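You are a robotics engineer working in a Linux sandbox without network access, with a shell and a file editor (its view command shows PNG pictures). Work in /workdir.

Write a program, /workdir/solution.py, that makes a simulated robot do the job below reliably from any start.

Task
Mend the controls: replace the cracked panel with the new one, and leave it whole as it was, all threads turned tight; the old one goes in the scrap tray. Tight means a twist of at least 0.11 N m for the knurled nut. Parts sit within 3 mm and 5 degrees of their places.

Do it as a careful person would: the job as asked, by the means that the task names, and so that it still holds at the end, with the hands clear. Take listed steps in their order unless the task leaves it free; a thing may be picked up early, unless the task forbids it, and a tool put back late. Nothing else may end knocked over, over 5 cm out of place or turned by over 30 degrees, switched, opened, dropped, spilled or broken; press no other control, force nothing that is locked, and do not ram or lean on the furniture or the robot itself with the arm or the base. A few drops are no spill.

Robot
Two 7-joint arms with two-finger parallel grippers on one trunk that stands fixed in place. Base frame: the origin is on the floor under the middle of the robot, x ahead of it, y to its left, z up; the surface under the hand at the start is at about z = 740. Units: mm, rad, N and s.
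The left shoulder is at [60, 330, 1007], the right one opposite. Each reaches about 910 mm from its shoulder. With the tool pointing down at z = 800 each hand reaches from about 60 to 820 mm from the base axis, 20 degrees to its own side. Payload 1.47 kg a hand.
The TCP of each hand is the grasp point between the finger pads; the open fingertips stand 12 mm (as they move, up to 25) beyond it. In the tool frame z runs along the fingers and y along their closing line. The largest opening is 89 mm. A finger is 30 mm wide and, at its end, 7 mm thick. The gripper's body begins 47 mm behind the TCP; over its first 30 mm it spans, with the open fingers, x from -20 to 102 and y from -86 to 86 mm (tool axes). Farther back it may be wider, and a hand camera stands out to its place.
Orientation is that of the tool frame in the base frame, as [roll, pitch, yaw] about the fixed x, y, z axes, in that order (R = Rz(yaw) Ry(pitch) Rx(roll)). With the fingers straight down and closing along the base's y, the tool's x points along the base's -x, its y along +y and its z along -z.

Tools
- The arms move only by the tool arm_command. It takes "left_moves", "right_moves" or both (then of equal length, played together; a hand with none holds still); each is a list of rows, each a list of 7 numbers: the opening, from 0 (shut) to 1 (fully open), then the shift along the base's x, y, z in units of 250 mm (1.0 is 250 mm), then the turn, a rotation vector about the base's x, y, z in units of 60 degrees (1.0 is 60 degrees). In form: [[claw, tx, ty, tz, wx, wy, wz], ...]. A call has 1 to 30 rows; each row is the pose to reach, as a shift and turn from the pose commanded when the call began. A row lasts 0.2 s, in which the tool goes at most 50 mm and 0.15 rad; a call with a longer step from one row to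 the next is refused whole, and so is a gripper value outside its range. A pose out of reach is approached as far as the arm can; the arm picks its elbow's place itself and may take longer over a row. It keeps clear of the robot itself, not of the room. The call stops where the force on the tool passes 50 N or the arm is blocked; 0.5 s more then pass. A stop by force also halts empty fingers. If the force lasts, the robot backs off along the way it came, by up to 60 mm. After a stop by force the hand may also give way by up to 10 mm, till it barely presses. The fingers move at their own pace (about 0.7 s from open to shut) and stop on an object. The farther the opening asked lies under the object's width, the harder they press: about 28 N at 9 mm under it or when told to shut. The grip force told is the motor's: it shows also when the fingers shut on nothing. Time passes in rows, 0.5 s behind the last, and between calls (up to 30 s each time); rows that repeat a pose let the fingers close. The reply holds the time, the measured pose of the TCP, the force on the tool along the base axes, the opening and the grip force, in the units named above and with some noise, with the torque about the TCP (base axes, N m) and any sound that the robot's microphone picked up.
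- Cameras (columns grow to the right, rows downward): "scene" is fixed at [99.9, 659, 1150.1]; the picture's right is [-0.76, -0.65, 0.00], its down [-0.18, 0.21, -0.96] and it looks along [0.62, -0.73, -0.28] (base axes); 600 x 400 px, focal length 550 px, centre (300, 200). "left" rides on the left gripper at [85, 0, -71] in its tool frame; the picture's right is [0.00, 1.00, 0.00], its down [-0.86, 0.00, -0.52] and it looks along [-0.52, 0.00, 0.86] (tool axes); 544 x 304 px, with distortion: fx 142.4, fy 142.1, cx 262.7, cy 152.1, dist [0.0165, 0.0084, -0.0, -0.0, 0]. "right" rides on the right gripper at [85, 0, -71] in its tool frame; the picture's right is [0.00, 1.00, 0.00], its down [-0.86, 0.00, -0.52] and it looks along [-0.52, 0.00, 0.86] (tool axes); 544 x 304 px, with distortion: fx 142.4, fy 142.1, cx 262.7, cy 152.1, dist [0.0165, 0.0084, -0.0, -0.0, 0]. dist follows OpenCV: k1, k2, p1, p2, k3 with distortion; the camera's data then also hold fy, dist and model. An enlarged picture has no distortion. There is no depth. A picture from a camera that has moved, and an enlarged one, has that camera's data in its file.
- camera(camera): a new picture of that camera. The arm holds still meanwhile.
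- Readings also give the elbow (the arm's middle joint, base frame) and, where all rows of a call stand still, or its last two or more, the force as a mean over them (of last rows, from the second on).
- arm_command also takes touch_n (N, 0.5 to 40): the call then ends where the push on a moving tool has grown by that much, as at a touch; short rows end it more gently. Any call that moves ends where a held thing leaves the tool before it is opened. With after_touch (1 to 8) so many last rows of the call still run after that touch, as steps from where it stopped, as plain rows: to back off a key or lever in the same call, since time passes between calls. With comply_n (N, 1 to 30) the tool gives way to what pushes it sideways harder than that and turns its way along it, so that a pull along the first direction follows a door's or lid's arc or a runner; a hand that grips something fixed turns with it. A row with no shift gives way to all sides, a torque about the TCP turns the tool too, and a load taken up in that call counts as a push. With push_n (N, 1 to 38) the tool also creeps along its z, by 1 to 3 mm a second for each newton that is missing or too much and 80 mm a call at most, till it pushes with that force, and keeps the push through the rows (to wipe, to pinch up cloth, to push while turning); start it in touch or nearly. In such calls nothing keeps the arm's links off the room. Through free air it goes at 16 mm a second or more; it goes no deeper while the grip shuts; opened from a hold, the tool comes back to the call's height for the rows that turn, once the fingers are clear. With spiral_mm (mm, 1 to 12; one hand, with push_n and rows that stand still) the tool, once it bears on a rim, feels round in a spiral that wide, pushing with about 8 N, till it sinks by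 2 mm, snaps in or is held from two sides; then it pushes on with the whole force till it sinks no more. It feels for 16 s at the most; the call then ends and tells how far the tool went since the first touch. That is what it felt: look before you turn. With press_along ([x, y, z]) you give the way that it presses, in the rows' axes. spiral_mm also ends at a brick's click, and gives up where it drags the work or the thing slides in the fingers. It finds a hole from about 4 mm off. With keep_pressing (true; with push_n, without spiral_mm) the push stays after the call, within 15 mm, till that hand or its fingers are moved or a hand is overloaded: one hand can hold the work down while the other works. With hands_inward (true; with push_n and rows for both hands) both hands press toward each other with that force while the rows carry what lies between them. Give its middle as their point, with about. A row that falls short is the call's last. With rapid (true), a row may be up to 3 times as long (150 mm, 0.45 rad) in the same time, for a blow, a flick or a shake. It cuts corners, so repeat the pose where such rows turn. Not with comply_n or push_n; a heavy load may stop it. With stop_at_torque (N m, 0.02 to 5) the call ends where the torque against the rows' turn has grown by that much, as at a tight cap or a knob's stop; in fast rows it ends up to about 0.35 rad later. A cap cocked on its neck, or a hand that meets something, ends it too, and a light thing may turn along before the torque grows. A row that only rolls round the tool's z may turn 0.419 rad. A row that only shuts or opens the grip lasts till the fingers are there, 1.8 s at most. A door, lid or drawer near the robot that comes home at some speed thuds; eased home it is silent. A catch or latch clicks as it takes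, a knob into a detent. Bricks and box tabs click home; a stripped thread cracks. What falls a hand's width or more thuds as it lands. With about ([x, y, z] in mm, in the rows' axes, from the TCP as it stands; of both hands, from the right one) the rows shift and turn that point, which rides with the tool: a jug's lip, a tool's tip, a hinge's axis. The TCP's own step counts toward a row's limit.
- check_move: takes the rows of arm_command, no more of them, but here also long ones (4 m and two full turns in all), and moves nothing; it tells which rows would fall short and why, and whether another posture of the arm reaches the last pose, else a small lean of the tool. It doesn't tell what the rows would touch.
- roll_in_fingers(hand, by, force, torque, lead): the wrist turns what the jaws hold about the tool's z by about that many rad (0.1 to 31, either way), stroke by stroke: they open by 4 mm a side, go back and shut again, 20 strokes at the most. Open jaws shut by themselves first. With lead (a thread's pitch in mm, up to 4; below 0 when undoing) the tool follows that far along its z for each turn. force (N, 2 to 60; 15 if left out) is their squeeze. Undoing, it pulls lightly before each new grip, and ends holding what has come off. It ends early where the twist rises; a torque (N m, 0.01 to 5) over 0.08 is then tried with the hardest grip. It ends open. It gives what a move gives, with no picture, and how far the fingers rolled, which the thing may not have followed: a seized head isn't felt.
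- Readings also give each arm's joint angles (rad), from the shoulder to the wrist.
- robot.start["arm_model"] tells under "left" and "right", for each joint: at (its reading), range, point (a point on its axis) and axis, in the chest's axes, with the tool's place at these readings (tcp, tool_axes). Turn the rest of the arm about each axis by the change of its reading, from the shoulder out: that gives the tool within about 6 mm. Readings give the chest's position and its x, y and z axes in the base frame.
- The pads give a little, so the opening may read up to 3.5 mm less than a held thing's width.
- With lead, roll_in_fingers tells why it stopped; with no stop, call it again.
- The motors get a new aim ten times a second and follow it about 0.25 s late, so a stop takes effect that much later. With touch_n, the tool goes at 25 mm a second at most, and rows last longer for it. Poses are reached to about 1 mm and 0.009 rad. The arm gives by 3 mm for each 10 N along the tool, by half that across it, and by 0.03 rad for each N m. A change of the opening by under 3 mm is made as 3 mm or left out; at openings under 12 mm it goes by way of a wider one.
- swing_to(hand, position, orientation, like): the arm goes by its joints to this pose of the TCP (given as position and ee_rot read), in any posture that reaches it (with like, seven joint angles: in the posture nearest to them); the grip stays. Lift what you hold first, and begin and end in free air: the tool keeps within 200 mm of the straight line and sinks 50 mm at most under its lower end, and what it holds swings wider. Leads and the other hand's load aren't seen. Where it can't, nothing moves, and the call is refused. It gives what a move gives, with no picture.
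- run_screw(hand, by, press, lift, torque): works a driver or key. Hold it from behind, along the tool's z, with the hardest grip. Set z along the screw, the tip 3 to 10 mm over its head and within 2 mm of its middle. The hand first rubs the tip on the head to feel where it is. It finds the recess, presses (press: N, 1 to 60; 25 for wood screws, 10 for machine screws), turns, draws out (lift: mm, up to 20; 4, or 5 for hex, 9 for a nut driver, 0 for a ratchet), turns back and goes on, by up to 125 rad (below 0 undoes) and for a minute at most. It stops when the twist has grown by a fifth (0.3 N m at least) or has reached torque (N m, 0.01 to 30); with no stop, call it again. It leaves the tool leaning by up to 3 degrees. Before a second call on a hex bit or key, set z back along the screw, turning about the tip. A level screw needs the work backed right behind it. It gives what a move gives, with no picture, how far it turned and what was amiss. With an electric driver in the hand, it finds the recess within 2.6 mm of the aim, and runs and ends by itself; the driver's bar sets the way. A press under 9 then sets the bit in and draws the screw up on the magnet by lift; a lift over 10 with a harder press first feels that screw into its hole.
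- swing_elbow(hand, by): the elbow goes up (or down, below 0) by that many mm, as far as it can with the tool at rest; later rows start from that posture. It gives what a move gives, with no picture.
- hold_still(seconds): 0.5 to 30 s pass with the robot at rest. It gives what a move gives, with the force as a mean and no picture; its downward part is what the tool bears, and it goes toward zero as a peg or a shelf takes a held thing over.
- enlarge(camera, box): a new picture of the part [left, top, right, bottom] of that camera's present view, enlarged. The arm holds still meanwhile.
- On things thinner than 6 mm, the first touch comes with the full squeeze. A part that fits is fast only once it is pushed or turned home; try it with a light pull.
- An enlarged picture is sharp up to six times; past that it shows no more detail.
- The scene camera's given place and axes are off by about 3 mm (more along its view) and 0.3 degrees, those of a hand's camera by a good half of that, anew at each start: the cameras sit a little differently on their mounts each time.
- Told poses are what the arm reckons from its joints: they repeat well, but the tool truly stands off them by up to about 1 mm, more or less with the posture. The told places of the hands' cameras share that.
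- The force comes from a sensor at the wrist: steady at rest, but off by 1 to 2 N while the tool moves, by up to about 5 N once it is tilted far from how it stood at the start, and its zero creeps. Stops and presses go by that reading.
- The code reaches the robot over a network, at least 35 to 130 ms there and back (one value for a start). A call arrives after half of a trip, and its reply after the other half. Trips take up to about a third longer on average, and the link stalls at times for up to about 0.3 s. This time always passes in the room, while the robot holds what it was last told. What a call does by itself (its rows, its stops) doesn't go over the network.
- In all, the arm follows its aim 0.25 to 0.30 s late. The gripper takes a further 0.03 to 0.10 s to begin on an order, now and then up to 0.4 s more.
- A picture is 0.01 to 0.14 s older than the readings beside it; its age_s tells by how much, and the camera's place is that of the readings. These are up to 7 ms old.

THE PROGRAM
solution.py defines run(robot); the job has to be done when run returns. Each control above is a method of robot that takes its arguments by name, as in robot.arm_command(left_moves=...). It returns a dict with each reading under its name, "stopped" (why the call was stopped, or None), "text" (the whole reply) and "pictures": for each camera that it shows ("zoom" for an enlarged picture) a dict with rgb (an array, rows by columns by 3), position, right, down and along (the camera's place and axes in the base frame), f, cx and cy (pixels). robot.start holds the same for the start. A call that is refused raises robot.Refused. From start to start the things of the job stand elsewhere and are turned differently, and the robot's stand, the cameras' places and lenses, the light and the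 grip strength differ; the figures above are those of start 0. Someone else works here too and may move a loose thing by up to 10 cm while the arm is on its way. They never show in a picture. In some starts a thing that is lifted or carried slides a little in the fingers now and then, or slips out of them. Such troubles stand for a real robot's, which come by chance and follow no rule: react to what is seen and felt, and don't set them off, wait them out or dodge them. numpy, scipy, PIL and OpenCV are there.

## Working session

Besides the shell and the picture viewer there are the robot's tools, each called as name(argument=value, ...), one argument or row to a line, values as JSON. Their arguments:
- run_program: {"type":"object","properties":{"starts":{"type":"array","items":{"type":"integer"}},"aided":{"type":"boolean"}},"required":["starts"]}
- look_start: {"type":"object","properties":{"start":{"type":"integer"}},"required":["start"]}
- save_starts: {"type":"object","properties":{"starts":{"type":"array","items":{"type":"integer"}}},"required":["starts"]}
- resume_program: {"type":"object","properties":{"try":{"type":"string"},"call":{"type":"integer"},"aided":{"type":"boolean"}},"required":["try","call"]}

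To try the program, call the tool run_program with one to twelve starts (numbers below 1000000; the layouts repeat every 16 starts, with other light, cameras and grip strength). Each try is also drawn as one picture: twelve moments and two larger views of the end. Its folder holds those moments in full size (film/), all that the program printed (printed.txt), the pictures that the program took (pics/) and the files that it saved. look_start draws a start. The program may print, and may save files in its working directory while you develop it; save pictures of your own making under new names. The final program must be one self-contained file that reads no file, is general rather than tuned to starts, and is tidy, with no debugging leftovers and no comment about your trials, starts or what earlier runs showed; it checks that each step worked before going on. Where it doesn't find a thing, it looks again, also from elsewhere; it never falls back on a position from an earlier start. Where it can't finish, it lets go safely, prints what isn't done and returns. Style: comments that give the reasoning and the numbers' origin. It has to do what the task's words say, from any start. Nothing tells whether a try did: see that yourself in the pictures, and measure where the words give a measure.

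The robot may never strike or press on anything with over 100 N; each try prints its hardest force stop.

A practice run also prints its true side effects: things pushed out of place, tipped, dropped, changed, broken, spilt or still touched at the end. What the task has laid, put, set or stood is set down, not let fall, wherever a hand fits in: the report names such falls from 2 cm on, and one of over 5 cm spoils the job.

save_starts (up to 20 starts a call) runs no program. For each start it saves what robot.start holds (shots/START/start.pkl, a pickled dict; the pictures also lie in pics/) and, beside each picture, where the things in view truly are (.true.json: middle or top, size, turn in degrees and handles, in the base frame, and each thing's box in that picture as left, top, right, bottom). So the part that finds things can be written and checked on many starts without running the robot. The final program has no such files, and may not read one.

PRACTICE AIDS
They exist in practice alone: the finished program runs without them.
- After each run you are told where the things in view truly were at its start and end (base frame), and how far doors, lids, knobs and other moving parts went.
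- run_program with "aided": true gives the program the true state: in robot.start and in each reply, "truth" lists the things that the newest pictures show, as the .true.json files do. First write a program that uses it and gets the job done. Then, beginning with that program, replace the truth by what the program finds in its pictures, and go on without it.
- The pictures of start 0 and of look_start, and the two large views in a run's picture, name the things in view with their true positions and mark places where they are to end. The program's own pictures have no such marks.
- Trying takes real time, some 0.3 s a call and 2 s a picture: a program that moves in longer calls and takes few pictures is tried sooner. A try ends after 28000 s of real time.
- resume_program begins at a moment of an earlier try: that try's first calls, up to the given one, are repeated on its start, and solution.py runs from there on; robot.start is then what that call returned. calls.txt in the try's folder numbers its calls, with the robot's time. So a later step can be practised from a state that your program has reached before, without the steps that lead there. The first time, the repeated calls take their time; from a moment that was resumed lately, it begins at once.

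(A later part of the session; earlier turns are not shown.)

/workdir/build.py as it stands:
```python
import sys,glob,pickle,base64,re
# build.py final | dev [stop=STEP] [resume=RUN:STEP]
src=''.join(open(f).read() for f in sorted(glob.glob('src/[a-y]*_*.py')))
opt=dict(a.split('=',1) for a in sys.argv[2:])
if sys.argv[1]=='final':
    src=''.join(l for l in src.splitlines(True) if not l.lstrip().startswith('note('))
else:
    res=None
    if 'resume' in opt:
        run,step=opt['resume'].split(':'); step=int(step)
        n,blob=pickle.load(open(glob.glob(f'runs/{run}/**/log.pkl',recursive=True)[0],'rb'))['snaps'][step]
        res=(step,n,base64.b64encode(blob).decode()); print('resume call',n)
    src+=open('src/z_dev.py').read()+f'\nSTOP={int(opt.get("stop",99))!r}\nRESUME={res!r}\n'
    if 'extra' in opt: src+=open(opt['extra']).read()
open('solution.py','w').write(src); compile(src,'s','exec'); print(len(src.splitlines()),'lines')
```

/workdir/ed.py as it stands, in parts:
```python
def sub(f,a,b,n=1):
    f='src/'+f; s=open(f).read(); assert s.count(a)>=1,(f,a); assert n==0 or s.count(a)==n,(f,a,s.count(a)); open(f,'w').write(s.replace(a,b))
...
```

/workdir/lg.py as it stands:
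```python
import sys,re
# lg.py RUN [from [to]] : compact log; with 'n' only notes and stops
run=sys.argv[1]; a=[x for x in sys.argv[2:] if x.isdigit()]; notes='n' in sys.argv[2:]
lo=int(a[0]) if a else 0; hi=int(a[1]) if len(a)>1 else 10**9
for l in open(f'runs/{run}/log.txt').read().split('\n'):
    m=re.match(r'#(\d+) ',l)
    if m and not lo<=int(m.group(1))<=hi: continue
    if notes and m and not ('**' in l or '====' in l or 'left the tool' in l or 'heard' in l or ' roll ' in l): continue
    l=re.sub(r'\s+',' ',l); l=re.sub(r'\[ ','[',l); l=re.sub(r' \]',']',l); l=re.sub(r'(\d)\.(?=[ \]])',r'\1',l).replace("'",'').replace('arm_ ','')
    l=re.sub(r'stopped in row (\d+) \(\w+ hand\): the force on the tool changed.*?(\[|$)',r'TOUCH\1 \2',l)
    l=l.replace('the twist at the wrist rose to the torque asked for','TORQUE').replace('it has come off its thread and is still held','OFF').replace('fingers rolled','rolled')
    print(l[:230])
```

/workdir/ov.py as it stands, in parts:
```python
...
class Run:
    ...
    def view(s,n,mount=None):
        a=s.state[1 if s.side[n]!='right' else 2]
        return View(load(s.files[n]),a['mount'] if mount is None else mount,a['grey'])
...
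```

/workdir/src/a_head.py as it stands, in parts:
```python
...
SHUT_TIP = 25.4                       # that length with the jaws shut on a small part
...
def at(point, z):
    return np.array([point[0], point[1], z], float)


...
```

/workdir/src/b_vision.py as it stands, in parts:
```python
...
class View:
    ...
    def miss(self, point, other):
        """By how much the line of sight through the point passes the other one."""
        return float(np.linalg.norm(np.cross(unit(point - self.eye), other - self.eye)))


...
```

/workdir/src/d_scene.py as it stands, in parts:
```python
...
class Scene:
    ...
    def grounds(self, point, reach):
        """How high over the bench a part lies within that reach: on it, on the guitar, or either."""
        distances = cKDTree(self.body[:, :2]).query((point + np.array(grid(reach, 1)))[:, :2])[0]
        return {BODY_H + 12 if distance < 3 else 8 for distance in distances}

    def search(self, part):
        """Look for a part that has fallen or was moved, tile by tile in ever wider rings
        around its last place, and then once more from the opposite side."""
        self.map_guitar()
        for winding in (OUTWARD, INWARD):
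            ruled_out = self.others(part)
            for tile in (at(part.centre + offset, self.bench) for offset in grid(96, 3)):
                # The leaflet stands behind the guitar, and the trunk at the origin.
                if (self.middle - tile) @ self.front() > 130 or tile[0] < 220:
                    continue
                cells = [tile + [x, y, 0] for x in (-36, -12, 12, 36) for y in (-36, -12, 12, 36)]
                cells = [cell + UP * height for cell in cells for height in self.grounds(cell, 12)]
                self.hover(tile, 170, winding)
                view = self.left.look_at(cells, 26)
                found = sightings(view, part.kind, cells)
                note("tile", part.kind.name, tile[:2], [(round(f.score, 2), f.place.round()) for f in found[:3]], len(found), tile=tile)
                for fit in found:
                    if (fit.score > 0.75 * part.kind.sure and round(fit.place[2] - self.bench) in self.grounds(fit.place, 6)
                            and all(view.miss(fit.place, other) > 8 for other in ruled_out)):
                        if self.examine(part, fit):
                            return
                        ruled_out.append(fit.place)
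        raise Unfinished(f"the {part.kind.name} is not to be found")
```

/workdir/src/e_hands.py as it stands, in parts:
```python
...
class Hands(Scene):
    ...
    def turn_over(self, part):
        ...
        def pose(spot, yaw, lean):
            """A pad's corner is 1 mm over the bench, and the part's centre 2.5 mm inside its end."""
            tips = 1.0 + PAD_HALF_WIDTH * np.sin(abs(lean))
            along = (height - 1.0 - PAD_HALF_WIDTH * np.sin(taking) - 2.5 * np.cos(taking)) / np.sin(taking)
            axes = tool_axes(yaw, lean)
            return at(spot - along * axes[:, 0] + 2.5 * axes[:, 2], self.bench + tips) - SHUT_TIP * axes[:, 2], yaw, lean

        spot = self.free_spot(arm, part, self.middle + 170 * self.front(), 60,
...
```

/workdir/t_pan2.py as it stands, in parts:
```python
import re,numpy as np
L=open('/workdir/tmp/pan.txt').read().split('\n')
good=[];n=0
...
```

```bash
cd /workdir && mkdir -p old/src_ctx6 && cp src/*.py old/src_ctx6/ && cat ed.py && cat > tmp/e1.py <<'EOF'
import sys; sys.path.insert(0,'/workdir')
from ed import *
sub('d_scene.py','''                    if (fit.score > 0.75 * part.kind.sure and round(fit.place[2] - self.bench) in self.grounds(fit.place, 6)
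                            and all(view.miss(fit.place, other) > 8 for other in ruled_out)):
''','''                    rests = round(fit.place[2] - self.bench) in self.grounds(fit.place, 6)
                    unknown = all(view.miss(fit.place, other) > 8 for other in ruled_out)
                    if fit.score > 0.75 * part.kind.sure and rests and unknown:
''')
sub('e_hands.py','''            return at(spot - along * axes[:, 0] + 2.5 * axes[:, 2], self.bench + tips) - SHUT_TIP * axes[:, 2], yaw, lean
''','''            ends = at(spot - along * axes[:, 0] + 2.5 * axes[:, 2], self.bench + tips)
            return ends - SHUT_TIP * axes[:, 2], yaw, lean
''')
EOF
python tmp/e1.py; python build.py final; python chk.py; python lg.py 027_start128 780 862 | cut -c1-200 | tail -90
```

```text
def sub(f,a,b,n=1):
    f='src/'+f; s=open(f).read(); assert s.count(a)>=1,(f,a); assert n==0 or s.count(a)==n,(f,a,s.count(a)); open(f,'w').write(s.replace(a,b))
def between(f,a,b,new):
    """replace from the start of a up to the start of b (or the end)"""
    f='src/'+f; s=open(f).read(); assert s.count(a)==1,(f,a,s.count(a)); i=s.index(a); j=s.index(b,i+1) if b else len(s); open(f,'w').write(s[:i]+new+s[j:])
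1473 lines
undefined []
unused top ['run']
unknown attrs []
long lines []
#800 enlarge {camera: left, box: [216, 13, 396, 114]}
#800 ** tile nut [680.09 -145.94] [[0.210 [669 -96 748]] [0.200 [640 -115 748]] [0.160 [686 -118 748]]] 5
#801 1742.0 l 12 [79.29 323.66 0.18] p=[680.2 238.5 910] yaw=-153.4 t=[-0 0] f=[0.1 0.4 0.2] gap=88.5 
#802 enlarge {camera: left, box: [175, 77, 357, 179]}
#802 ** tile nut [680.09 238.06] [[0.260 [680 274 792]] [0.260 [698 274 792]] [0.240 [686 274 748]]] 15
#803 1751.7 l 25 [-61.03 151.18 -20.22] p=[619.1 389.9 890.3] yaw=43.3 t=[5 2] f=[0.2 0.6 0] gap=88.5 
#804 enlarge {camera: left, box: [104, 88, 204, 144]}
#805 1753.9 l 7 [5.59 -150.11 -0.52] p=[624.5 239.5 889.7] yaw=28.3 t=[-4 3] f=[0.3 0.9 -0.1] gap=88.5 
#806 enlarge {camera: left, box: [218, 155, 309, 205]}
#807 1756.1 l 7 [132.77 -69.88 0.08] p=[757.9 169.5 889.6] yaw=24.1 t=[316 141] f=[0 0.2 0.2] gap=88.5 
#808 enlarge {camera: left, box: [323, 59, 457, 134]}
#808 ** examine nut [679.75 274.34 791.78] [687.97 275.05 799.24] [1 0.09 0] 0.105 off[118 122 8.2] tilt0 yaw-90 [0.110 0.100 0.066] 0.263
#809 1759.8 l 10 [-120.53 219.99 0.18] p=[637.1 389.4 889.9] yaw=43.1 t=[-3 -1] f=[0.2 0.9 -0.2] gap=88.5 
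#810 enlarge {camera: left, box: [105, 91, 203, 145]}
#811 1762.0 l 7 [6.17 -149.8 -0.12] p=[643.2 239.6 889.8] yaw=28.4 t=[3 -5] f=[0.3 0.8 0.2] gap=88.5 
#812 enlarge {camera: left, box: [218, 155, 309, 205]}
#813 1764.1 l 7 [132.82 -69.83 -0.02] p=[775.8 170.5 889.8] yaw=24.6 t=[309 147] f=[0.3 0.5 -0.1] gap=88.5 
#814 enlarge {camera: left, box: [322, 61, 452, 134]}
#814 ** examine nut [698.24 274.29 791.78] [700.47 273.04 790.03] [0 0 1] 0.149 off[130.5 120 -1] tilt0 yaw-90 [0.151 0.147 0.113] 0.263
#815 1768.1 l 11 [-188.73 219.9 -0.02] p=[587.6 390.2 889.2] yaw=43.7 t=[-0 -3] f=[0.4 0.6 0.2] gap=88.5 
#816 enlarge {camera: left, box: [129, 81, 220, 132]}
#817 1770.3 l 7 [4.37 -149.72 0.58] p=[592.1 240.1 890.6] yaw=28.0 t=[1 1] f=[-0.2 0.9 0] gap=88.5 
#818 enlarge {camera: left, box: [218, 137, 309, 188]}
#819 1772.4 l 7 [132.15 -70.34 -0.82] p=[723.7 169.9 889.5] yaw=23.7 t=[-2 -0] f=[0 0.6 -0.1] gap=88.5 
#820 enlarge {camera: left, box: [303, 87, 394, 138]}
#820 ** examine nut [647.17 274.8 747.78] [647.11 270.59 757.84] [0 0 1] 0.236 off[77.1 117.6 -33.2] tilt0 yaw-90 [0.254 0.218 0.088] 0.242
#821 1778.6 l 21 [-331.61 -315.84 20.28] p=[392.2 -145.9 909.2] yaw=159.7 t=[0 0] f=[0 0.7 -0.1] gap=88.5 
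#822 enlarge {camera: left, box: [185, 79, 334, 162]}
#822 ** tile nut [392.09 -145.94] [] 0
#823 1782.0 l 13 [-0.11 383.96 0.58] p=[392 238.4 910.3] yaw=-160.6 t=[-4 2] f=[-0.1 0.6 0] gap=88.5 
#824 enlarge {camera: left, box: [190, 79, 338, 161]}
#824 ** tile nut [392.09 238.06] [] 0
#825 1784.6 l 9 [-95.91 -192.34 -0.52] p=[296.1 45.4 909.9] yaw=164.4 t=[-2 1] f=[0.1 0.9 0.1] gap=88.5 
#826 enlarge {camera: left, box: [187, 80, 332, 161]}
#826 ** tile nut [296.09 46.06] [[0.230 [248 47 748]] [0.150 [249 41 748]]] 2
#827 1788.8 l 11 [227.18 -220.98 -0.12] p=[523.4 -175.3 909.7] yaw=167.4 t=[4 -5] f=[-0.1 0.7 0.1] gap=88.5 
#828 enlarge {camera: left, box: [202, 18, 390, 123]}
#828 ** tile nut [584.09 -241.94] [[0.160 [552 -236 748]] [0.150 [606 -236 748]] [0.140 [559 -219 748]]] 5
#829 1794.4 l 16 [60.69 509.36 0.08] p=[584.1 334 909.6] yaw=-144.6 t=[-1 -1] f=[-0.1 0.4 0.1] gap=88.5 
#830 enlarge {camera: left, box: [182, 75, 351, 170]}
#830 ** tile nut [584.09 334.06] [[0.210 [587 318 792]] [0.190 [568 309 748]] [0.190 [571 303 748]]] 9
#831 1800.5 l 15 [-288.01 -383.94 0.18] p=[295.8 -50 910.1] yaw=157.0 t=[0 1] f=[0.4 0.6 0] gap=88.5 
#832 enlarge {camera: left, box: [184, 78, 335, 162]}
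#832 ** tile nut [296.09 -49.94] [[0.260 [247 -19 748]] [0.230 [247 -87 748]] [0.160 [248 -27 748]]] 3
#833 1807.0 l 25 [14.11 144.66 -20.32] p=[310.3 95.3 889.5] yaw=-6.1 t=[-2 -3] f=[-0.2 0.4 0.4] gap=88.5 
#834 enlarge {camera: left, box: [130, 70, 220, 121]}
#835 1809.2 l 7 [-90.3 -87.46 0.28] p=[219.9 7.5 889.7] yaw=-26.7 t=[3 1] f=[-0.1 0.9 -0.1] gap=88.5 
#836 enlarge {camera: left, box: [209, 124, 300, 174]}
#837 1811.4 l 7 [0.1 -149 0.08] p=[220.1 -141.6 890.5] yaw=-33.7 t=[-4 2] f=[0.5 0.8 -0.2] gap=88.5 
#838 enlarge {camera: left, box: [299, 74, 390, 125]}
#838 ** examine nut [246.67 -19.26 747.78] [247.63 -14.03 739.92] [1 0.09 0] 0.110 off[-335.4 -60 -65.1] tilt132 yaw-69 [0.135 0.085 0.046] 0.262
#839 1817.9 l 25 [59.7 222.88 15.15] p=[279.5 81.6 905.6] yaw=131.0 t=[-7 -3] f=[0.3 0.2 -0.1] gap=88.5 
#840 1820.4 l 9 [16.59 60.46 4.18] p=[296.5 142.2 909.8] yaw=176.7 t=[-2 2] f=[0.1 0.4 -0.1] gap=88.5 
#841 enlarge {camera: left, box: [195, 85, 327, 158]}
#841 ** tile nut [296.09 142.06] [[0.230 [248 122 748]] [0.150 [247 112 748]]] 2
#842 1824.3 l 13 [173.61 -360.12 -0.02] p=[470.4 -218.3 909.2] yaw=161.6 t=[4 5] f=[0.2 0.4 0.2] gap=88.5 
#843 enlarge {camera: left, box: [190, 61, 351, 151]}
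#843 ** tile nut [488.09 -241.94] [[0.190 [534 -194 748]]] 1
#844 1828.7 l 17 [17.69 552.36 0.58] p=[487.6 334.6 910.1] yaw=-144.5 t=[-0 -7] f=[-0.1 0.7 -0.1] gap=88.5 
#845 enlarge {camera: left, box: [184, 75, 341, 163]}
#845 ** tile nut [488.09 334.06] [] 0
#846 1832.5 l 15 [74.88 -468.06 -0.32] p=[562.9 -134 909.7] yaw=171.9 t=[1 4] f=[-0.1 0.5 -0.4] gap=88.5 
#847 enlarge {camera: left, box: [222, 0, 461, 133]}
#847 ** tile nut [680.09 -241.94] [] 0
#848 1837.0 l 10 [-266.81 -11.94 0.08] p=[296.2 -145.6 910.2] yaw=151.5 t=[4 -1] f=[0 0.4 -0.1] gap=88.5 
#849 enlarge {camera: left, box: [184, 77, 338, 163]}
#849 ** tile nut [296.09 -145.94] [[0.190 [248 -157 748]] [0.150 [255 -188 748]]] 2
#850 1841.0 l 13 [-0.11 383.66 -0.42] p=[295.8 237.7 909] yaw=-166.6 t=[-3 1] f=[-0.2 0.5 0.2] gap=88.5 
#851 enlarge {camera: left, box: [192, 80, 336, 161]}
#851 ** tile nut [296.09 238.06] [[0.210 [247 203 748]]] 1
#852 1845.6 l 16 [96.29 -479.64 0.78] p=[392.2 -241.6 910.4] yaw=155.1 t=[-2 0] f=[0.2 0.7 0.1] gap=88.5 
#853 enlarge {camera: left, box: [184, 77, 336, 162]}
#853 ** tile nut [392.09 -241.94] [] 0
#854 1849.9 l 18 [-0.11 575.66 -0.62] p=[392.2 334.3 909.9] yaw=-144.5 t=[4 1] f=[0.3 0.3 0.1] gap=88.5 
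#855 enlarge {camera: left, box: [184, 76, 341, 164]}
#855 ** tile nut [392.09 334.06] [] 0
#856 1854.3 l 18 [-96.11 -576.24 -0.12] p=[295.6 -242.3 909.7] yaw=147.3 t=[-1 -1] f=[-0.6 0.3 0] gap=88.5 
#857 enlarge {camera: left, box: [182, 76, 338, 163]}
#857 ** tile nut [296.09 -241.94] [[0.170 [249 -230 748]] [0.140 [249 -260 748]] [0.140 [247 -219 748]]] 3
#858 1859.4 l 18 [0.49 576.36 0.08] p=[296.7 334.3 909.1] yaw=-144.2 t=[-0 0] f=[0 0.5 0.1] gap=88.5 
#859 enlarge {camera: left, box: [184, 76, 341, 164]}
#859 ** tile nut [296.09 334.06] [[0.150 [254 313 748]]] 1
#859 ** SAY the nut is not to be found
#860 camera {camera: left}
#860 ** LOST nut off[1.1 0.1 14] tilt132 yaw-69
#860 ==== 17 drop switch tip
#861 1862.6 l 9 [138.59 -180.69 -52.32] p=[435 153.6 857.3] yaw=-171.9 t=[0 -2] f=[0.2 0.7 0.2] gap=88.5 
#862 enlarge {camera: left, box: [216, 113, 307, 164]}
#862 ** stands switch tip [0.16 -0.24] 0.773 off[-0.5 0.4 0.3] tilt0 yaw63
#862 ** pick switch tip left 0.000 [0 0] -172.05 [0 12.40]
```

run_program(
  starts=[1000,1001,1002,1003,1004,1005,1006,1007,1008,1009,1010,1011],
)

```text
start 1000: the program ran to its end; ended at 1978 s after 474 calls; force stops 0; side effects: none; picture: runs/028_start1000/film.png
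truly, at the start (base frame, mm): new panel middle [655.0, -119.0, 754.0], turned 6.0 degrees; knurled nut middle [571.0, 101.0, 791.0], turned -90.0 degrees; switch tip middle [571.0, 101.0, 806.0], turned -90.0 degrees; knurled nut middle [578.0, 51.0, 791.0], turned -90.0 degrees; black knob middle [578.0, 51.0, 805.0], turned -90.0 degrees; knurled nut middle [587.0, -8.0, 791.0], turned -90.0 degrees; black knob middle [587.0, -8.0, 805.0], turned -90.0 degrees; cracked panel middle [579.0, 45.0, 784.0], turned -82.0 degrees; scrap tray top [643.0, -235.0, 744.0], turned -90.0 degrees; guitar body middle [672.0, 132.0, 774.0], turned -90.0 degrees; gold pole piece middle [569.0, 452.0, 759.0], turned -90.0 degrees; scrap tray middle [643.0, -235.0, 752.0], turned -90.0 degrees; gold pole piece middle [605.0, 452.0, 759.0], turned -90.0 degrees; silver pole piece middle [569.0, 488.0, 759.0], turned -90.0 degrees; panel rest middle [655.0, -119.0, 745.0], turned 6.0 degrees; gold pole piece middle [641.0, 452.0, 759.0], turned -90.0 degrees
truly, at the end (base frame, mm): new panel middle [578.0, 44.0, 784.0], turned -81.0 degrees; knurled nut middle [570.0, 99.0, 791.0], turned -129.0 degrees; switch tip middle [570.0, 99.0, 806.0], turned -97.0 degrees; knurled nut middle [577.0, 50.0, 791.0], turned -120.0 degrees; black knob middle [577.0, 50.0, 805.0], turned -103.0 degrees; knurled nut middle [586.0, -10.0, 791.0], turned -118.0 degrees; black knob middle [586.0, -10.0, 805.0], turned -102.0 degrees; cracked panel middle [644.0, -235.0, 748.0], turned 180.0 degrees; scrap tray top [643.0, -235.0, 744.0], turned -90.0 degrees; silver pole piece middle [569.0, 488.0, 759.0], turned -90.0 degrees; gold pole piece middle [569.0, 452.0, 759.0], turned -90.0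 degrees; silver pole piece middle [605.0, 488.0, 759.0], turned -90.0 degrees; gold pole piece middle [605.0, 452.0, 759.0], turned -90.0 degrees; pole holder middle [623.0, 470.0, 747.0], turned 0.0 degrees; silver pole piece middle [641.0, 488.0, 759.0], turned -90.0 degrees; gold pole piece middle [641.0, 452.0, 759.0], turned -90.0 degrees
Once more, as the jaws did not get the nut.
The new panel is on, its nuts are tight, the caps are home and the old panel is in the tray.

start 1001: the program ran to its end; ended at 1892 s after 464 calls; force stops 0; side effects: none; picture: runs/028_start1001/film.png
truly, at the start (base frame, mm): new panel middle [696.0, -80.0, 754.0], turned 13.0 degrees; knurled nut middle [571.0, 151.0, 791.0], turned -90.0 degrees; switch tip middle [571.0, 151.0, 806.0], turned -90.0 degrees; black knob middle [578.0, 101.0, 805.0], turned -90.0 degrees; black knob middle [586.0, 42.0, 805.0], turned -90.0 degrees; cracked panel middle [579.0, 95.0, 784.0], turned -82.0 degrees; scrap tray top [643.0, -185.0, 744.0], turned -90.0 degrees; gold pole piece middle [569.0, 502.0, 759.0], turned -90.0 degrees; gold pole piece middle [605.0, 502.0, 759.0], turned -90.0 degrees; gold pole piece middle [641.0, 502.0, 759.0], turned -90.0 degrees; guitar body middle [672.0, 182.0, 774.0], turned -90.0 degrees; silver pole piece middle [569.0, 538.0, 759.0], turned -90.0 degrees; silver pole piece middle [605.0, 538.0, 759.0], turned -90.0 degrees; pole holder middle [623.0, 520.0, 747.0], turned 0.0 degrees; silver pole piece middle [641.0, 538.0, 759.0], turned -90.0 degrees; scrap tray middle [643.0, -185.0, 752.0], turned -90.0 degrees
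truly, at the end (base frame, mm): new panel middle [576.0, 101.0, 784.0], turned -82.0 degrees; knurled nut middle [569.0, 156.0, 791.0], turned -120.0 degrees; switch tip middle [569.0, 156.0, 806.0], turned -93.0 degrees; knurled nut middle [575.0, 106.0, 791.0], turned -118.0 degrees; black knob middle [575.0, 106.0, 805.0], turned -103.0 degrees; knurled nut middle [583.0, 47.0, 791.0], turned -119.0 degrees; black knob middle [583.0, 47.0, 805.0], turned -104.0 degrees; cracked panel middle [642.0, -185.0, 748.0], turned -180.0 degrees; scrap tray top [643.0, -185.0, 744.0], turned -90.0 degrees; pole holder middle [623.0, 520.0, 747.0], turned 0.0 degrees; gold pole piece middle [641.0, 502.0, 759.0], turned -90.0 degrees
The new panel is on, its nuts are tight, the caps are home and the old panel is in the tray.

start 1002: the program ran to its end; ended at 1898 s after 464 calls; force stops 0; side effects: none; picture: runs/028_start1002/film.png
truly, at the start (base frame, mm): new panel middle [605.0, -66.0, 754.0], turned 0.0 degrees; knurled nut middle [521.0, 150.0, 791.0], turned -90.0 degrees; switch tip middle [521.0, 150.0, 806.0], turned -90.0 degrees; knurled nut middle [528.0, 101.0, 791.0], turned -90.0 degrees; black knob middle [528.0, 101.0, 805.0], turned -90.0 degrees; knurled nut middle [537.0, 42.0, 791.0], turned -90.0 degrees; black knob middle [537.0, 42.0, 805.0], turned -90.0 degrees; cracked panel middle [529.0, 95.0, 784.0], turned -82.0 degrees; scrap tray top [593.0, -185.0, 744.0], turned -90.0 degrees; guitar body middle [622.0, 181.0, 774.0], turned -90.0 degrees; scrap tray middle [593.0, -185.0, 752.0], turned -90.0 degrees; gold pole piece middle [519.0, 502.0, 759.0], turned -90.0 degrees; gold pole piece middle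 [555.0, 502.0, 759.0], turned -90.0 degrees; panel rest middle [605.0, -66.0, 745.0], turned 0.0 degrees; silver pole piece middle [519.0, 538.0, 759.0], turned -90.0 degrees
truly, at the end (base frame, mm): new panel middle [527.0, 100.0, 784.0], turned -82.0 degrees; knurled nut middle [520.0, 155.0, 791.0], turned -121.0 degrees; switch tip middle [520.0, 155.0, 806.0], turned -99.0 degrees; knurled nut middle [526.0, 105.0, 791.0], turned -121.0 degrees; black knob middle [526.0, 105.0, 805.0], turned -104.0 degrees; knurled nut middle [534.0, 46.0, 791.0], turned -121.0 degrees; black knob middle [534.0, 46.0, 805.0], turned -104.0 degrees; cracked panel middle [605.0, -184.0, 748.0], turned -180.0 degrees; scrap tray top [593.0, -185.0, 744.0], turned -90.0 degrees; pole holder middle [573.0, 520.0, 747.0], turned 0.0 degrees; gold pole piece middle [627.0, 502.0, 759.0], turned -90.0 degrees
The new panel is on, its nuts are tight, the caps are home and the old panel is in the tray.

start 1003: the program ran to its end; ended at 2013 s after 470 calls; force stops 0; side effects: none; picture: runs/028_start1003/film.png
truly, at the start (base frame, mm): new panel middle [677.0, -82.0, 754.0], turned 0.0 degrees; knurled nut middle [571.0, 151.0, 791.0], turned -90.0 degrees; switch tip middle [571.0, 151.0, 806.0], turned -90.0 degrees; black knob middle [578.0, 101.0, 805.0], turned -90.0 degrees; knurled nut middle [586.0, 42.0, 791.0], turned -90.0 degrees; black knob middle [586.0, 42.0, 805.0], turned -90.0 degrees; cracked panel middle [579.0, 95.0, 784.0], turned -82.0 degrees; scrap tray top [643.0, -185.0, 744.0], turned -90.0 degrees; scrap tray middle [643.0, -185.0, 752.0], turned -90.0 degrees; guitar body middle [672.0, 182.0, 774.0], turned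 -90.0 degrees; panel rest middle [677.0, -82.0, 745.0], turned 0.0 degrees; gold pole piece middle [569.0, 502.0, 759.0], turned -90.0 degrees; gold pole piece middle [605.0, 502.0, 759.0], turned -90.0 degrees
truly, at the end (base frame, mm): new panel middle [576.0, 101.0, 784.0], turned -83.0 degrees; knurled nut middle [569.0, 156.0, 791.0], turned -119.0 degrees; switch tip middle [569.0, 156.0, 806.0], turned -92.0 degrees; knurled nut middle [575.0, 106.0, 791.0], turned -119.0 degrees; black knob middle [575.0, 106.0, 805.0], turned -103.0 degrees; knurled nut middle [583.0, 47.0, 791.0], turned -120.0 degrees; black knob middle [583.0, 47.0, 805.0], turned -102.0 degrees; cracked panel middle [643.0, -183.0, 748.0], turned -180.0 degrees; scrap tray top [643.0, -185.0, 744.0], turned -90.0 degrees; gold pole piece middle [569.0, 502.0, 759.0], turned -90.0 degrees; silver pole piece middle [569.0, 538.0, 759.0], turned -90.0 degrees; gold pole piece middle [605.0, 502.0, 759.0], turned -90.0 degrees; silver pole piece middle [605.0, 538.0, 759.0], turned -90.0 degrees; pole holder middle [623.0, 520.0, 747.0], turned 0.0 degrees; gold pole piece middle [641.0, 502.0, 759.0], turned -90.0 degrees
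Once more, as the nut slipped out of the fingers.
The new panel is on, its nuts are tight, the caps are home and the old panel is in the tray.

start 1004: the program ran to its end; ended at 1931 s after 470 calls; force stops 0; side effects: none; picture: runs/028_start1004/film.png
truly, at the start (base frame, mm): new panel middle [628.0, -125.0, 754.0], turned -13.0 degrees; knurled nut middle [571.0, 101.0, 791.0], turned -90.0 degrees; switch tip middle [571.0, 101.0, 806.0], turned -90.0 degrees; black knob middle [578.0, 51.0, 805.0], turned -90.0 degrees; black knob middle [587.0, -8.0, 805.0], turned -90.0 degrees; cracked panel middle [579.0, 45.0, 784.0], turned -82.0 degrees; scrap tray top [643.0, -235.0, 744.0], turned -90.0 degrees; guitar body middle [672.0, 132.0, 774.0], turned -90.0 degrees; gold pole piece middle [569.0, 452.0, 759.0], turned -90.0 degrees; gold pole piece middle [605.0, 452.0, 759.0], turned -90.0 degrees; silver pole piece middle [569.0, 488.0, 759.0], turned -90.0 degrees; gold pole piece middle [641.0, 452.0, 759.0], turned -90.0 degrees; panel rest middle [628.0, -125.0, 745.0], turned -13.0 degrees; silver pole piece middle [605.0, 488.0, 759.0], turned -90.0 degrees; pole holder middle [623.0, 470.0, 747.0], turned 0.0 degrees
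truly, at the end (base frame, mm): new panel middle [577.0, 43.0, 784.0], turned -81.0 degrees; knurled nut middle [570.0, 98.0, 791.0], turned -121.0 degrees; switch tip middle [570.0, 98.0, 806.0], turned -94.0 degrees; knurled nut middle [577.0, 49.0, 791.0], turned -135.0 degrees; black knob middle [577.0, 49.0, 805.0], turned -102.0 degrees; knurled nut middle [585.0, -11.0, 791.0], turned -119.0 degrees; black knob middle [585.0, -11.0, 805.0], turned -103.0 degrees; cracked panel middle [643.0, -235.0, 748.0], turned -180.0 degrees; scrap tray top [643.0, -235.0, 744.0], turned -90.0 degrees; silver pole piece middle [569.0, 488.0, 759.0], turned -90.0 degrees; gold pole piece middle [569.0, 452.0, 759.0], turned -90.0 degrees; silver pole piece middle [605.0, 488.0, 759.0], turned -90.0 degrees; gold pole piece middle [605.0, 452.0, 759.0], turned -90.0 degrees; pole holder middle [623.0, 470.0, 747.0], turned 0.0 degrees; silver pole piece middle [641.0, 488.0, 759.0], turned -90.0 degrees; gold pole piece middle [641.0, 452.0, 759.0], turned -90.0 degrees
Once more, as the jaws did not get the knob.
The new panel is on, its nuts are tight, the caps are home and the old panel is in the tray.

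start 1005: the program ran to its end; ended at 2016 s after 497 calls; force stops 0; side effects: none; picture: runs/028_start1005/film.png
truly, at the start (base frame, mm): new panel middle [692.0, -25.0, 754.0], turned -11.0 degrees; knurled nut middle [621.0, 200.0, 791.0], turned -90.0 degrees; switch tip middle [621.0, 200.0, 806.0], turned -90.0 degrees; knurled nut middle [628.0, 151.0, 791.0], turned -90.0 degrees; black knob middle [628.0, 151.0, 805.0], turned -90.0 degrees; knurled nut middle [637.0, 92.0, 791.0], turned -90.0 degrees; black knob middle [637.0, 92.0, 805.0], turned -90.0 degrees; cracked panel middle [629.0, 145.0, 784.0], turned -82.0 degrees; scrap tray top [693.0, -135.0, 744.0], turned -90.0 degrees; scrap tray middle [693.0, -135.0, 752.0], turned -90.0 degrees; panel rest middle [692.0, -25.0, 745.0], turned -11.0 degrees; guitar body middle [722.0, 231.0, 774.0], turned -90.0 degrees; gold pole piece middle [619.0, 552.0, 759.0], turned -90.0 degrees
truly, at the end (base frame, mm): new panel middle [625.0, 151.0, 784.0], turned -83.0 degrees; knurled nut middle [618.0, 207.0, 791.0], turned -122.0 degrees; switch tip middle [618.0, 207.0, 806.0], turned -95.0 degrees; knurled nut middle [624.0, 157.0, 791.0], turned -121.0 degrees; black knob middle [624.0, 157.0, 805.0], turned -103.0 degrees; knurled nut middle [631.0, 98.0, 791.0], turned -120.0 degrees; black knob middle [631.0, 98.0, 805.0], turned -104.0 degrees; cracked panel middle [692.0, -134.0, 748.0], turned -180.0 degrees; scrap tray top [693.0, -135.0, 744.0], turned -90.0 degrees; gold pole piece middle [619.0, 552.0, 759.0], turned -90.0 degrees; silver pole piece middle [619.0, 588.0, 759.0], turned -90.0 degrees
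Once more, as the jaws did not get the nut.
The new panel is on, its nuts are tight, the caps are home and the old panel is in the tray.

start 1006: the program ran to its end; ended at 2011 s after 508 calls; force stops 0; side effects: none; picture: runs/028_start1006/film.png
truly, at the start (base frame, mm): new panel middle [551.0, -67.0, 754.0], turned -7.0 degrees; knurled nut middle [521.0, 150.0, 791.0], turned -90.0 degrees; switch tip middle [521.0, 150.0, 806.0], turned -90.0 degrees; knurled nut middle [528.0, 101.0, 791.0], turned -90.0 degrees; black knob middle [528.0, 101.0, 805.0], turned -90.0 degrees; knurled nut middle [537.0, 42.0, 791.0], turned -90.0 degrees; black knob middle [537.0, 42.0, 805.0], turned -90.0 degrees; cracked panel middle [529.0, 95.0, 784.0], turned -82.0 degrees; scrap tray top [593.0, -185.0, 744.0], turned -90.0 degrees; guitar body middle [622.0, 181.0, 774.0], turned -90.0 degrees; gold pole piece middle [555.0, 502.0, 759.0], turned -90.0 degrees; gold pole piece middle [591.0, 502.0, 759.0], turned -90.0 degrees; gold pole piece middle [519.0, 502.0, 759.0], turned -90.0 degrees; gold pole piece middle [627.0, 502.0, 759.0], turned -90.0 degrees; pole holder middle [573.0, 520.0, 747.0], turned 0.0 degrees; silver pole piece middle [555.0, 538.0, 759.0], turned -90.0 degrees
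truly, at the end (base frame, mm): new panel middle [528.0, 93.0, 784.0], turned -81.0 degrees; knurled nut middle [520.0, 147.0, 791.0], turned -119.0 degrees; switch tip middle [520.0, 148.0, 806.0], turned -92.0 degrees; knurled nut middle [528.0, 98.0, 791.0], turned -118.0 degrees; black knob middle [527.0, 98.0, 806.0], turned -100.0 degrees; knurled nut middle [536.0, 39.0, 791.0], turned -118.0 degrees; black knob middle [536.0, 39.0, 805.0], turned -102.0 degrees; cracked panel middle [609.0, -185.0, 748.0], turned 180.0 degrees; scrap tray top [593.0, -185.0, 744.0], turned -90.0 degrees; gold pole piece middle [519.0, 502.0, 759.0], turned -90.0 degrees; gold pole piece middle [555.0, 502.0, 759.0], turned -90.0 degrees; silver pole piece middle [555.0, 538.0, 759.0], turned -90.0 degrees; pole holder middle [573.0, 520.0, 747.0], turned 0.0 degrees; gold pole piece middle [591.0, 502.0, 759.0], turned -90.0 degrees; silver pole piece middle [591.0, 538.0, 759.0], turned -90.0 degrees; gold pole piece middle [627.0, 502.0, 759.0], turned -90.0 degrees
The new panel is on, its nuts are tight, the caps are home and the old panel is in the tray.

start 1007: the program ran to its end; ended at 1883 s after 451 calls; force stops 0; side effects: none; picture: runs/028_start1007/film.png
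truly, at the start (base frame, mm): new panel middle [524.0, -140.0, 754.0], turned 5.0 degrees; knurled nut middle [521.0, 101.0, 791.0], turned -90.0 degrees; switch tip middle [521.0, 101.0, 806.0], turned -90.0 degrees; knurled nut middle [528.0, 51.0, 791.0], turned -90.0 degrees; black knob middle [528.0, 51.0, 805.0], turned -90.0 degrees; knurled nut middle [537.0, -8.0, 791.0], turned -90.0 degrees; black knob middle [537.0, -8.0, 805.0], turned -90.0 degrees; cracked panel middle [529.0, 45.0, 784.0], turned -82.0 degrees; scrap tray top [593.0, -235.0, 744.0], turned -90.0 degrees; panel rest middle [524.0, -140.0, 745.0], turned 5.0 degrees; guitar body middle [622.0, 132.0, 774.0], turned -90.0 degrees; scrap tray middle [593.0, -235.0, 752.0], turned -90.0 degrees
truly, at the end (base frame, mm): new panel middle [529.0, 42.0, 784.0], turned -81.0 degrees; knurled nut middle [521.0, 97.0, 791.0], turned -162.0 degrees; switch tip middle [521.0, 97.0, 806.0], turned -91.0 degrees; knurled nut middle [528.0, 47.0, 791.0], turned -132.0 degrees; black knob middle [528.0, 47.0, 805.0], turned -94.0 degrees; knurled nut middle [537.0, -12.0, 791.0], turned -120.0 degrees; black knob middle [537.0, -12.0, 805.0], turned -95.0 degrees; cracked panel middle [594.0, -235.0, 748.0], turned -180.0 degrees; scrap tray top [593.0, -235.0, 744.0], turned -90.0 degrees; gold pole piece middle [519.0, 452.0, 759.0], turned -90.0 degrees; pole holder middle [573.0, 470.0, 747.0], turned 0.0 degrees
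The new panel is on, its nuts are tight, the caps are home and the old panel is in the tray.

start 1008: the program ran to its end; ended at 1918 s after 451 calls; force stops 0; side effects: none; picture: runs/028_start1008/film.png
truly, at the start (base frame, mm): new panel middle [618.0, -87.0, 754.0], turned -9.0 degrees; knurled nut middle [571.0, 150.0, 791.0], turned -90.0 degrees; switch tip middle [571.0, 150.0, 806.0], turned -90.0 degrees; knurled nut middle [578.0, 101.0, 791.0], turned -90.0 degrees; black knob middle [578.0, 101.0, 805.0], turned -90.0 degrees; knurled nut middle [587.0, 42.0, 791.0], turned -90.0 degrees; black knob middle [587.0, 42.0, 805.0], turned -90.0 degrees; cracked panel middle [579.0, 95.0, 784.0], turned -82.0 degrees; scrap tray top [643.0, -185.0, 744.0], turned -90.0 degrees; panel rest middle [618.0, -87.0, 745.0], turned -9.0 degrees; scrap tray middle [643.0, -185.0, 752.0], turned -90.0 degrees; guitar body middle [672.0, 181.0, 774.0], turned -90.0 degrees; gold pole piece middle [569.0, 502.0, 759.0], turned -90.0 degrees
truly, at the end (base frame, mm): new panel middle [576.0, 98.0, 784.0], turned -83.0 degrees; knurled nut middle [570.0, 155.0, 791.0], turned -119.0 degrees; switch tip middle [570.0, 155.0, 806.0], turned -90.0 degrees; knurled nut middle [576.0, 105.0, 791.0], turned -120.0 degrees; black knob middle [576.0, 105.0, 805.0], turned -91.0 degrees; knurled nut middle [583.0, 45.0, 791.0], turned -121.0 degrees; black knob middle [583.0, 45.0, 805.0], turned -91.0 degrees; cracked panel middle [645.0, -186.0, 748.0], turned -180.0 degrees; scrap tray top [643.0, -185.0, 744.0], turned -90.0 degrees; pole holder middle [623.0, 520.0, 747.0], turned 0.0 degrees
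The new panel is on, its nuts are tight, the caps are home and the old panel is in the tray.

start 1009: the program ran to its end; ended at 1924 s after 479 calls; force stops 0; side effects: none; picture: runs/028_start1009/film.png
truly, at the start (base frame, mm): new panel middle [590.0, -62.0, 754.0], turned -1.0 degrees; knurled nut middle [571.0, 150.0, 791.0], turned -90.0 degrees; switch tip middle [571.0, 150.0, 806.0], turned -90.0 degrees; black knob middle [578.0, 101.0, 805.0], turned -90.0 degrees; black knob middle [587.0, 42.0, 805.0], turned -90.0 degrees; cracked panel middle [579.0, 95.0, 784.0], turned -82.0 degrees; scrap tray top [643.0, -185.0, 744.0], turned -90.0 degrees; panel rest middle [590.0, -62.0, 745.0], turned -1.0 degrees; guitar body middle [672.0, 181.0, 774.0], turned -90.0 degrees; scrap tray middle [643.0, -185.0, 752.0], turned -90.0 degrees; gold pole piece middle [569.0, 502.0, 759.0], turned -90.0 degrees; gold pole piece middle [605.0, 502.0, 759.0], turned -90.0 degrees
truly, at the end (base frame, mm): new panel middle [578.0, 97.0, 784.0], turned -81.0 degrees; knurled nut middle [571.0, 151.0, 791.0], turned -121.0 degrees; switch tip middle [571.0, 152.0, 806.0], turned -91.0 degrees; knurled nut middle [578.0, 102.0, 791.0], turned -104.0 degrees; black knob middle [578.0, 102.0, 805.0], turned -96.0 degrees; knurled nut middle [586.0, 43.0, 791.0], turned -121.0 degrees; black knob middle [586.0, 43.0, 805.0], turned -99.0 degrees; cracked panel middle [645.0, -184.0, 748.0], turned -180.0 degrees; scrap tray top [643.0, -185.0, 744.0], turned -90.0 degrees; gold pole piece middle [569.0, 502.0, 759.0], turned -90.0 degrees; silver pole piece middle [569.0, 538.0, 759.0], turned -90.0 degrees; gold pole piece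 middle [605.0, 502.0, 759.0], turned -90.0 degrees; silver pole piece middle [605.0, 538.0, 759.0], turned -90.0 degrees; pole holder middle [623.0, 520.0, 747.0], turned 0.0 degrees; gold pole piece middle [641.0, 502.0, 759.0], turned -90.0 degrees
Once more, as the jaws did not get the nut.
The new panel is on, its nuts are tight, the caps are home and the old panel is in the tray.

start 1010: the program ran to its end; ended at 1975 s after 491 calls; force stops 0; side effects: none; picture: runs/028_start1010/film.png
truly, at the start (base frame, mm): new panel middle [542.0, -113.0, 754.0], turned -4.0 degrees; knurled nut middle [521.0, 101.0, 791.0], turned -90.0 degrees; switch tip middle [521.0, 101.0, 806.0], turned -90.0 degrees; knurled nut middle [528.0, 51.0, 791.0], turned -90.0 degrees; black knob middle [528.0, 51.0, 805.0], turned -90.0 degrees; knurled nut middle [537.0, -8.0, 791.0], turned -90.0 degrees; black knob middle [537.0, -8.0, 805.0], turned -90.0 degrees; cracked panel middle [529.0, 45.0, 784.0], turned -82.0 degrees; scrap tray top [593.0, -235.0, 744.0], turned -90.0 degrees; guitar body middle [622.0, 132.0, 774.0], turned -90.0 degrees; panel rest middle [542.0, -113.0, 745.0], turned -4.0 degrees; scrap tray middle [593.0, -235.0, 752.0], turned -90.0 degrees; gold pole piece middle [519.0, 452.0, 759.0], turned -90.0 degrees; gold pole piece middle [555.0, 452.0, 759.0], turned -90.0 degrees; gold pole piece middle [591.0, 452.0, 759.0], turned -90.0 degrees; silver pole piece middle [519.0, 488.0, 759.0], turned -90.0 degrees
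truly, at the end (base frame, mm): new panel middle [527.0, 46.0, 784.0], turned -81.0 degrees; knurled nut middle [520.0, 101.0, 791.0], turned -121.0 degrees; switch tip middle [520.0, 101.0, 806.0], turned -91.0 degrees; knurled nut middle [526.0, 52.0, 791.0], turned -121.0 degrees; black knob middle [526.0, 52.0, 805.0], turned -95.0 degrees; knurled nut middle [535.0, -8.0, 791.0], turned -121.0 degrees; black knob middle [535.0, -8.0, 805.0], turned -92.0 degrees; cracked panel middle [595.0, -235.0, 748.0], turned -180.0 degrees; scrap tray top [593.0, -235.0, 744.0], turned -90.0 degrees; silver pole piece middle [519.0, 488.0, 759.0], turned -90.0 degrees; gold pole piece middle [519.0, 452.0, 759.0], turned -90.0 degrees; silver pole piece middle [555.0, 488.0, 759.0], turned -90.0 degrees; gold pole piece middle [555.0, 452.0, 759.0], turned -90.0 degrees; pole holder middle [573.0, 470.0, 747.0], turned 0.0 degrees; silver pole piece middle [591.0, 488.0, 759.0], turned -90.0 degrees; gold pole piece middle [591.0, 452.0, 759.0], turned -90.0 degrees
Once more, as the jaws did not get the nut.
The new panel is on, its nuts are tight, the caps are home and the old panel is in the tray.

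start 1011: the program ran to its end; ended at 1958 s after 473 calls; force stops 0; side effects: none; picture: runs/028_start1011/film.png
truly, at the start (base frame, mm): new panel middle [579.0, -22.0, 754.0], turned 4.0 degrees; knurled nut middle [571.0, 201.0, 791.0], turned -90.0 degrees; switch tip middle [571.0, 201.0, 806.0], turned -90.0 degrees; knurled nut middle [578.0, 151.0, 791.0], turned -90.0 degrees; black knob middle [578.0, 151.0, 805.0], turned -90.0 degrees; knurled nut middle [586.0, 92.0, 791.0], turned -90.0 degrees; black knob middle [586.0, 92.0, 805.0], turned -90.0 degrees; cracked panel middle [579.0, 145.0, 784.0], turned -82.0 degrees; scrap tray top [643.0, -135.0, 744.0], turned -90.0 degrees; panel rest middle [579.0, -22.0, 745.0], turned 4.0 degrees; guitar body middle [672.0, 232.0, 774.0], turned -90.0 degrees; scrap tray middle [643.0, -135.0, 752.0], turned -90.0 degrees; gold pole piece middle [569.0, 552.0, 759.0], turned -90.0 degrees; gold pole piece middle [605.0, 552.0, 759.0], turned -90.0 degrees; silver pole piece middle [569.0, 588.0, 759.0], turned -90.0 degrees; gold pole piece middle [641.0, 552.0, 759.0], turned -90.0 degrees
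truly, at the end (base frame, mm): new panel middle [577.0, 148.0, 784.0], turned -83.0 degrees; knurled nut middle [570.0, 204.0, 791.0], turned -119.0 degrees; switch tip middle [570.0, 204.0, 806.0], turned -91.0 degrees; knurled nut middle [577.0, 154.0, 791.0], turned -119.0 degrees; black knob middle [577.0, 154.0, 805.0], turned -89.0 degrees; knurled nut middle [585.0, 95.0, 791.0], turned -121.0 degrees; black knob middle [585.0, 95.0, 805.0], turned -96.0 degrees; cracked panel middle [655.0, -135.0, 748.0], turned 180.0 degrees; scrap tray top [643.0, -135.0, 744.0], turned -90.0 degrees; gold pole piece middle [569.0, 552.0, 759.0], turned -90.0 degrees; silver pole piece middle [569.0, 588.0, 759.0], turned -90.0 degrees; gold pole piece middle [605.0, 552.0, 759.0], turned -90.0 degrees; silver pole piece middle [605.0, 588.0, 759.0], turned -90.0 degrees
Once more, as the jaws did not get the knob.
The new panel is on, its nuts are tight, the caps are home and the old panel is in the tray.
```

```bash
cd /workdir; ls runs/028_start1009; cp solution.py old/solution_028.py
```

```text
calls.txt
film
film.png
pics
printed.txt
solution.py
```

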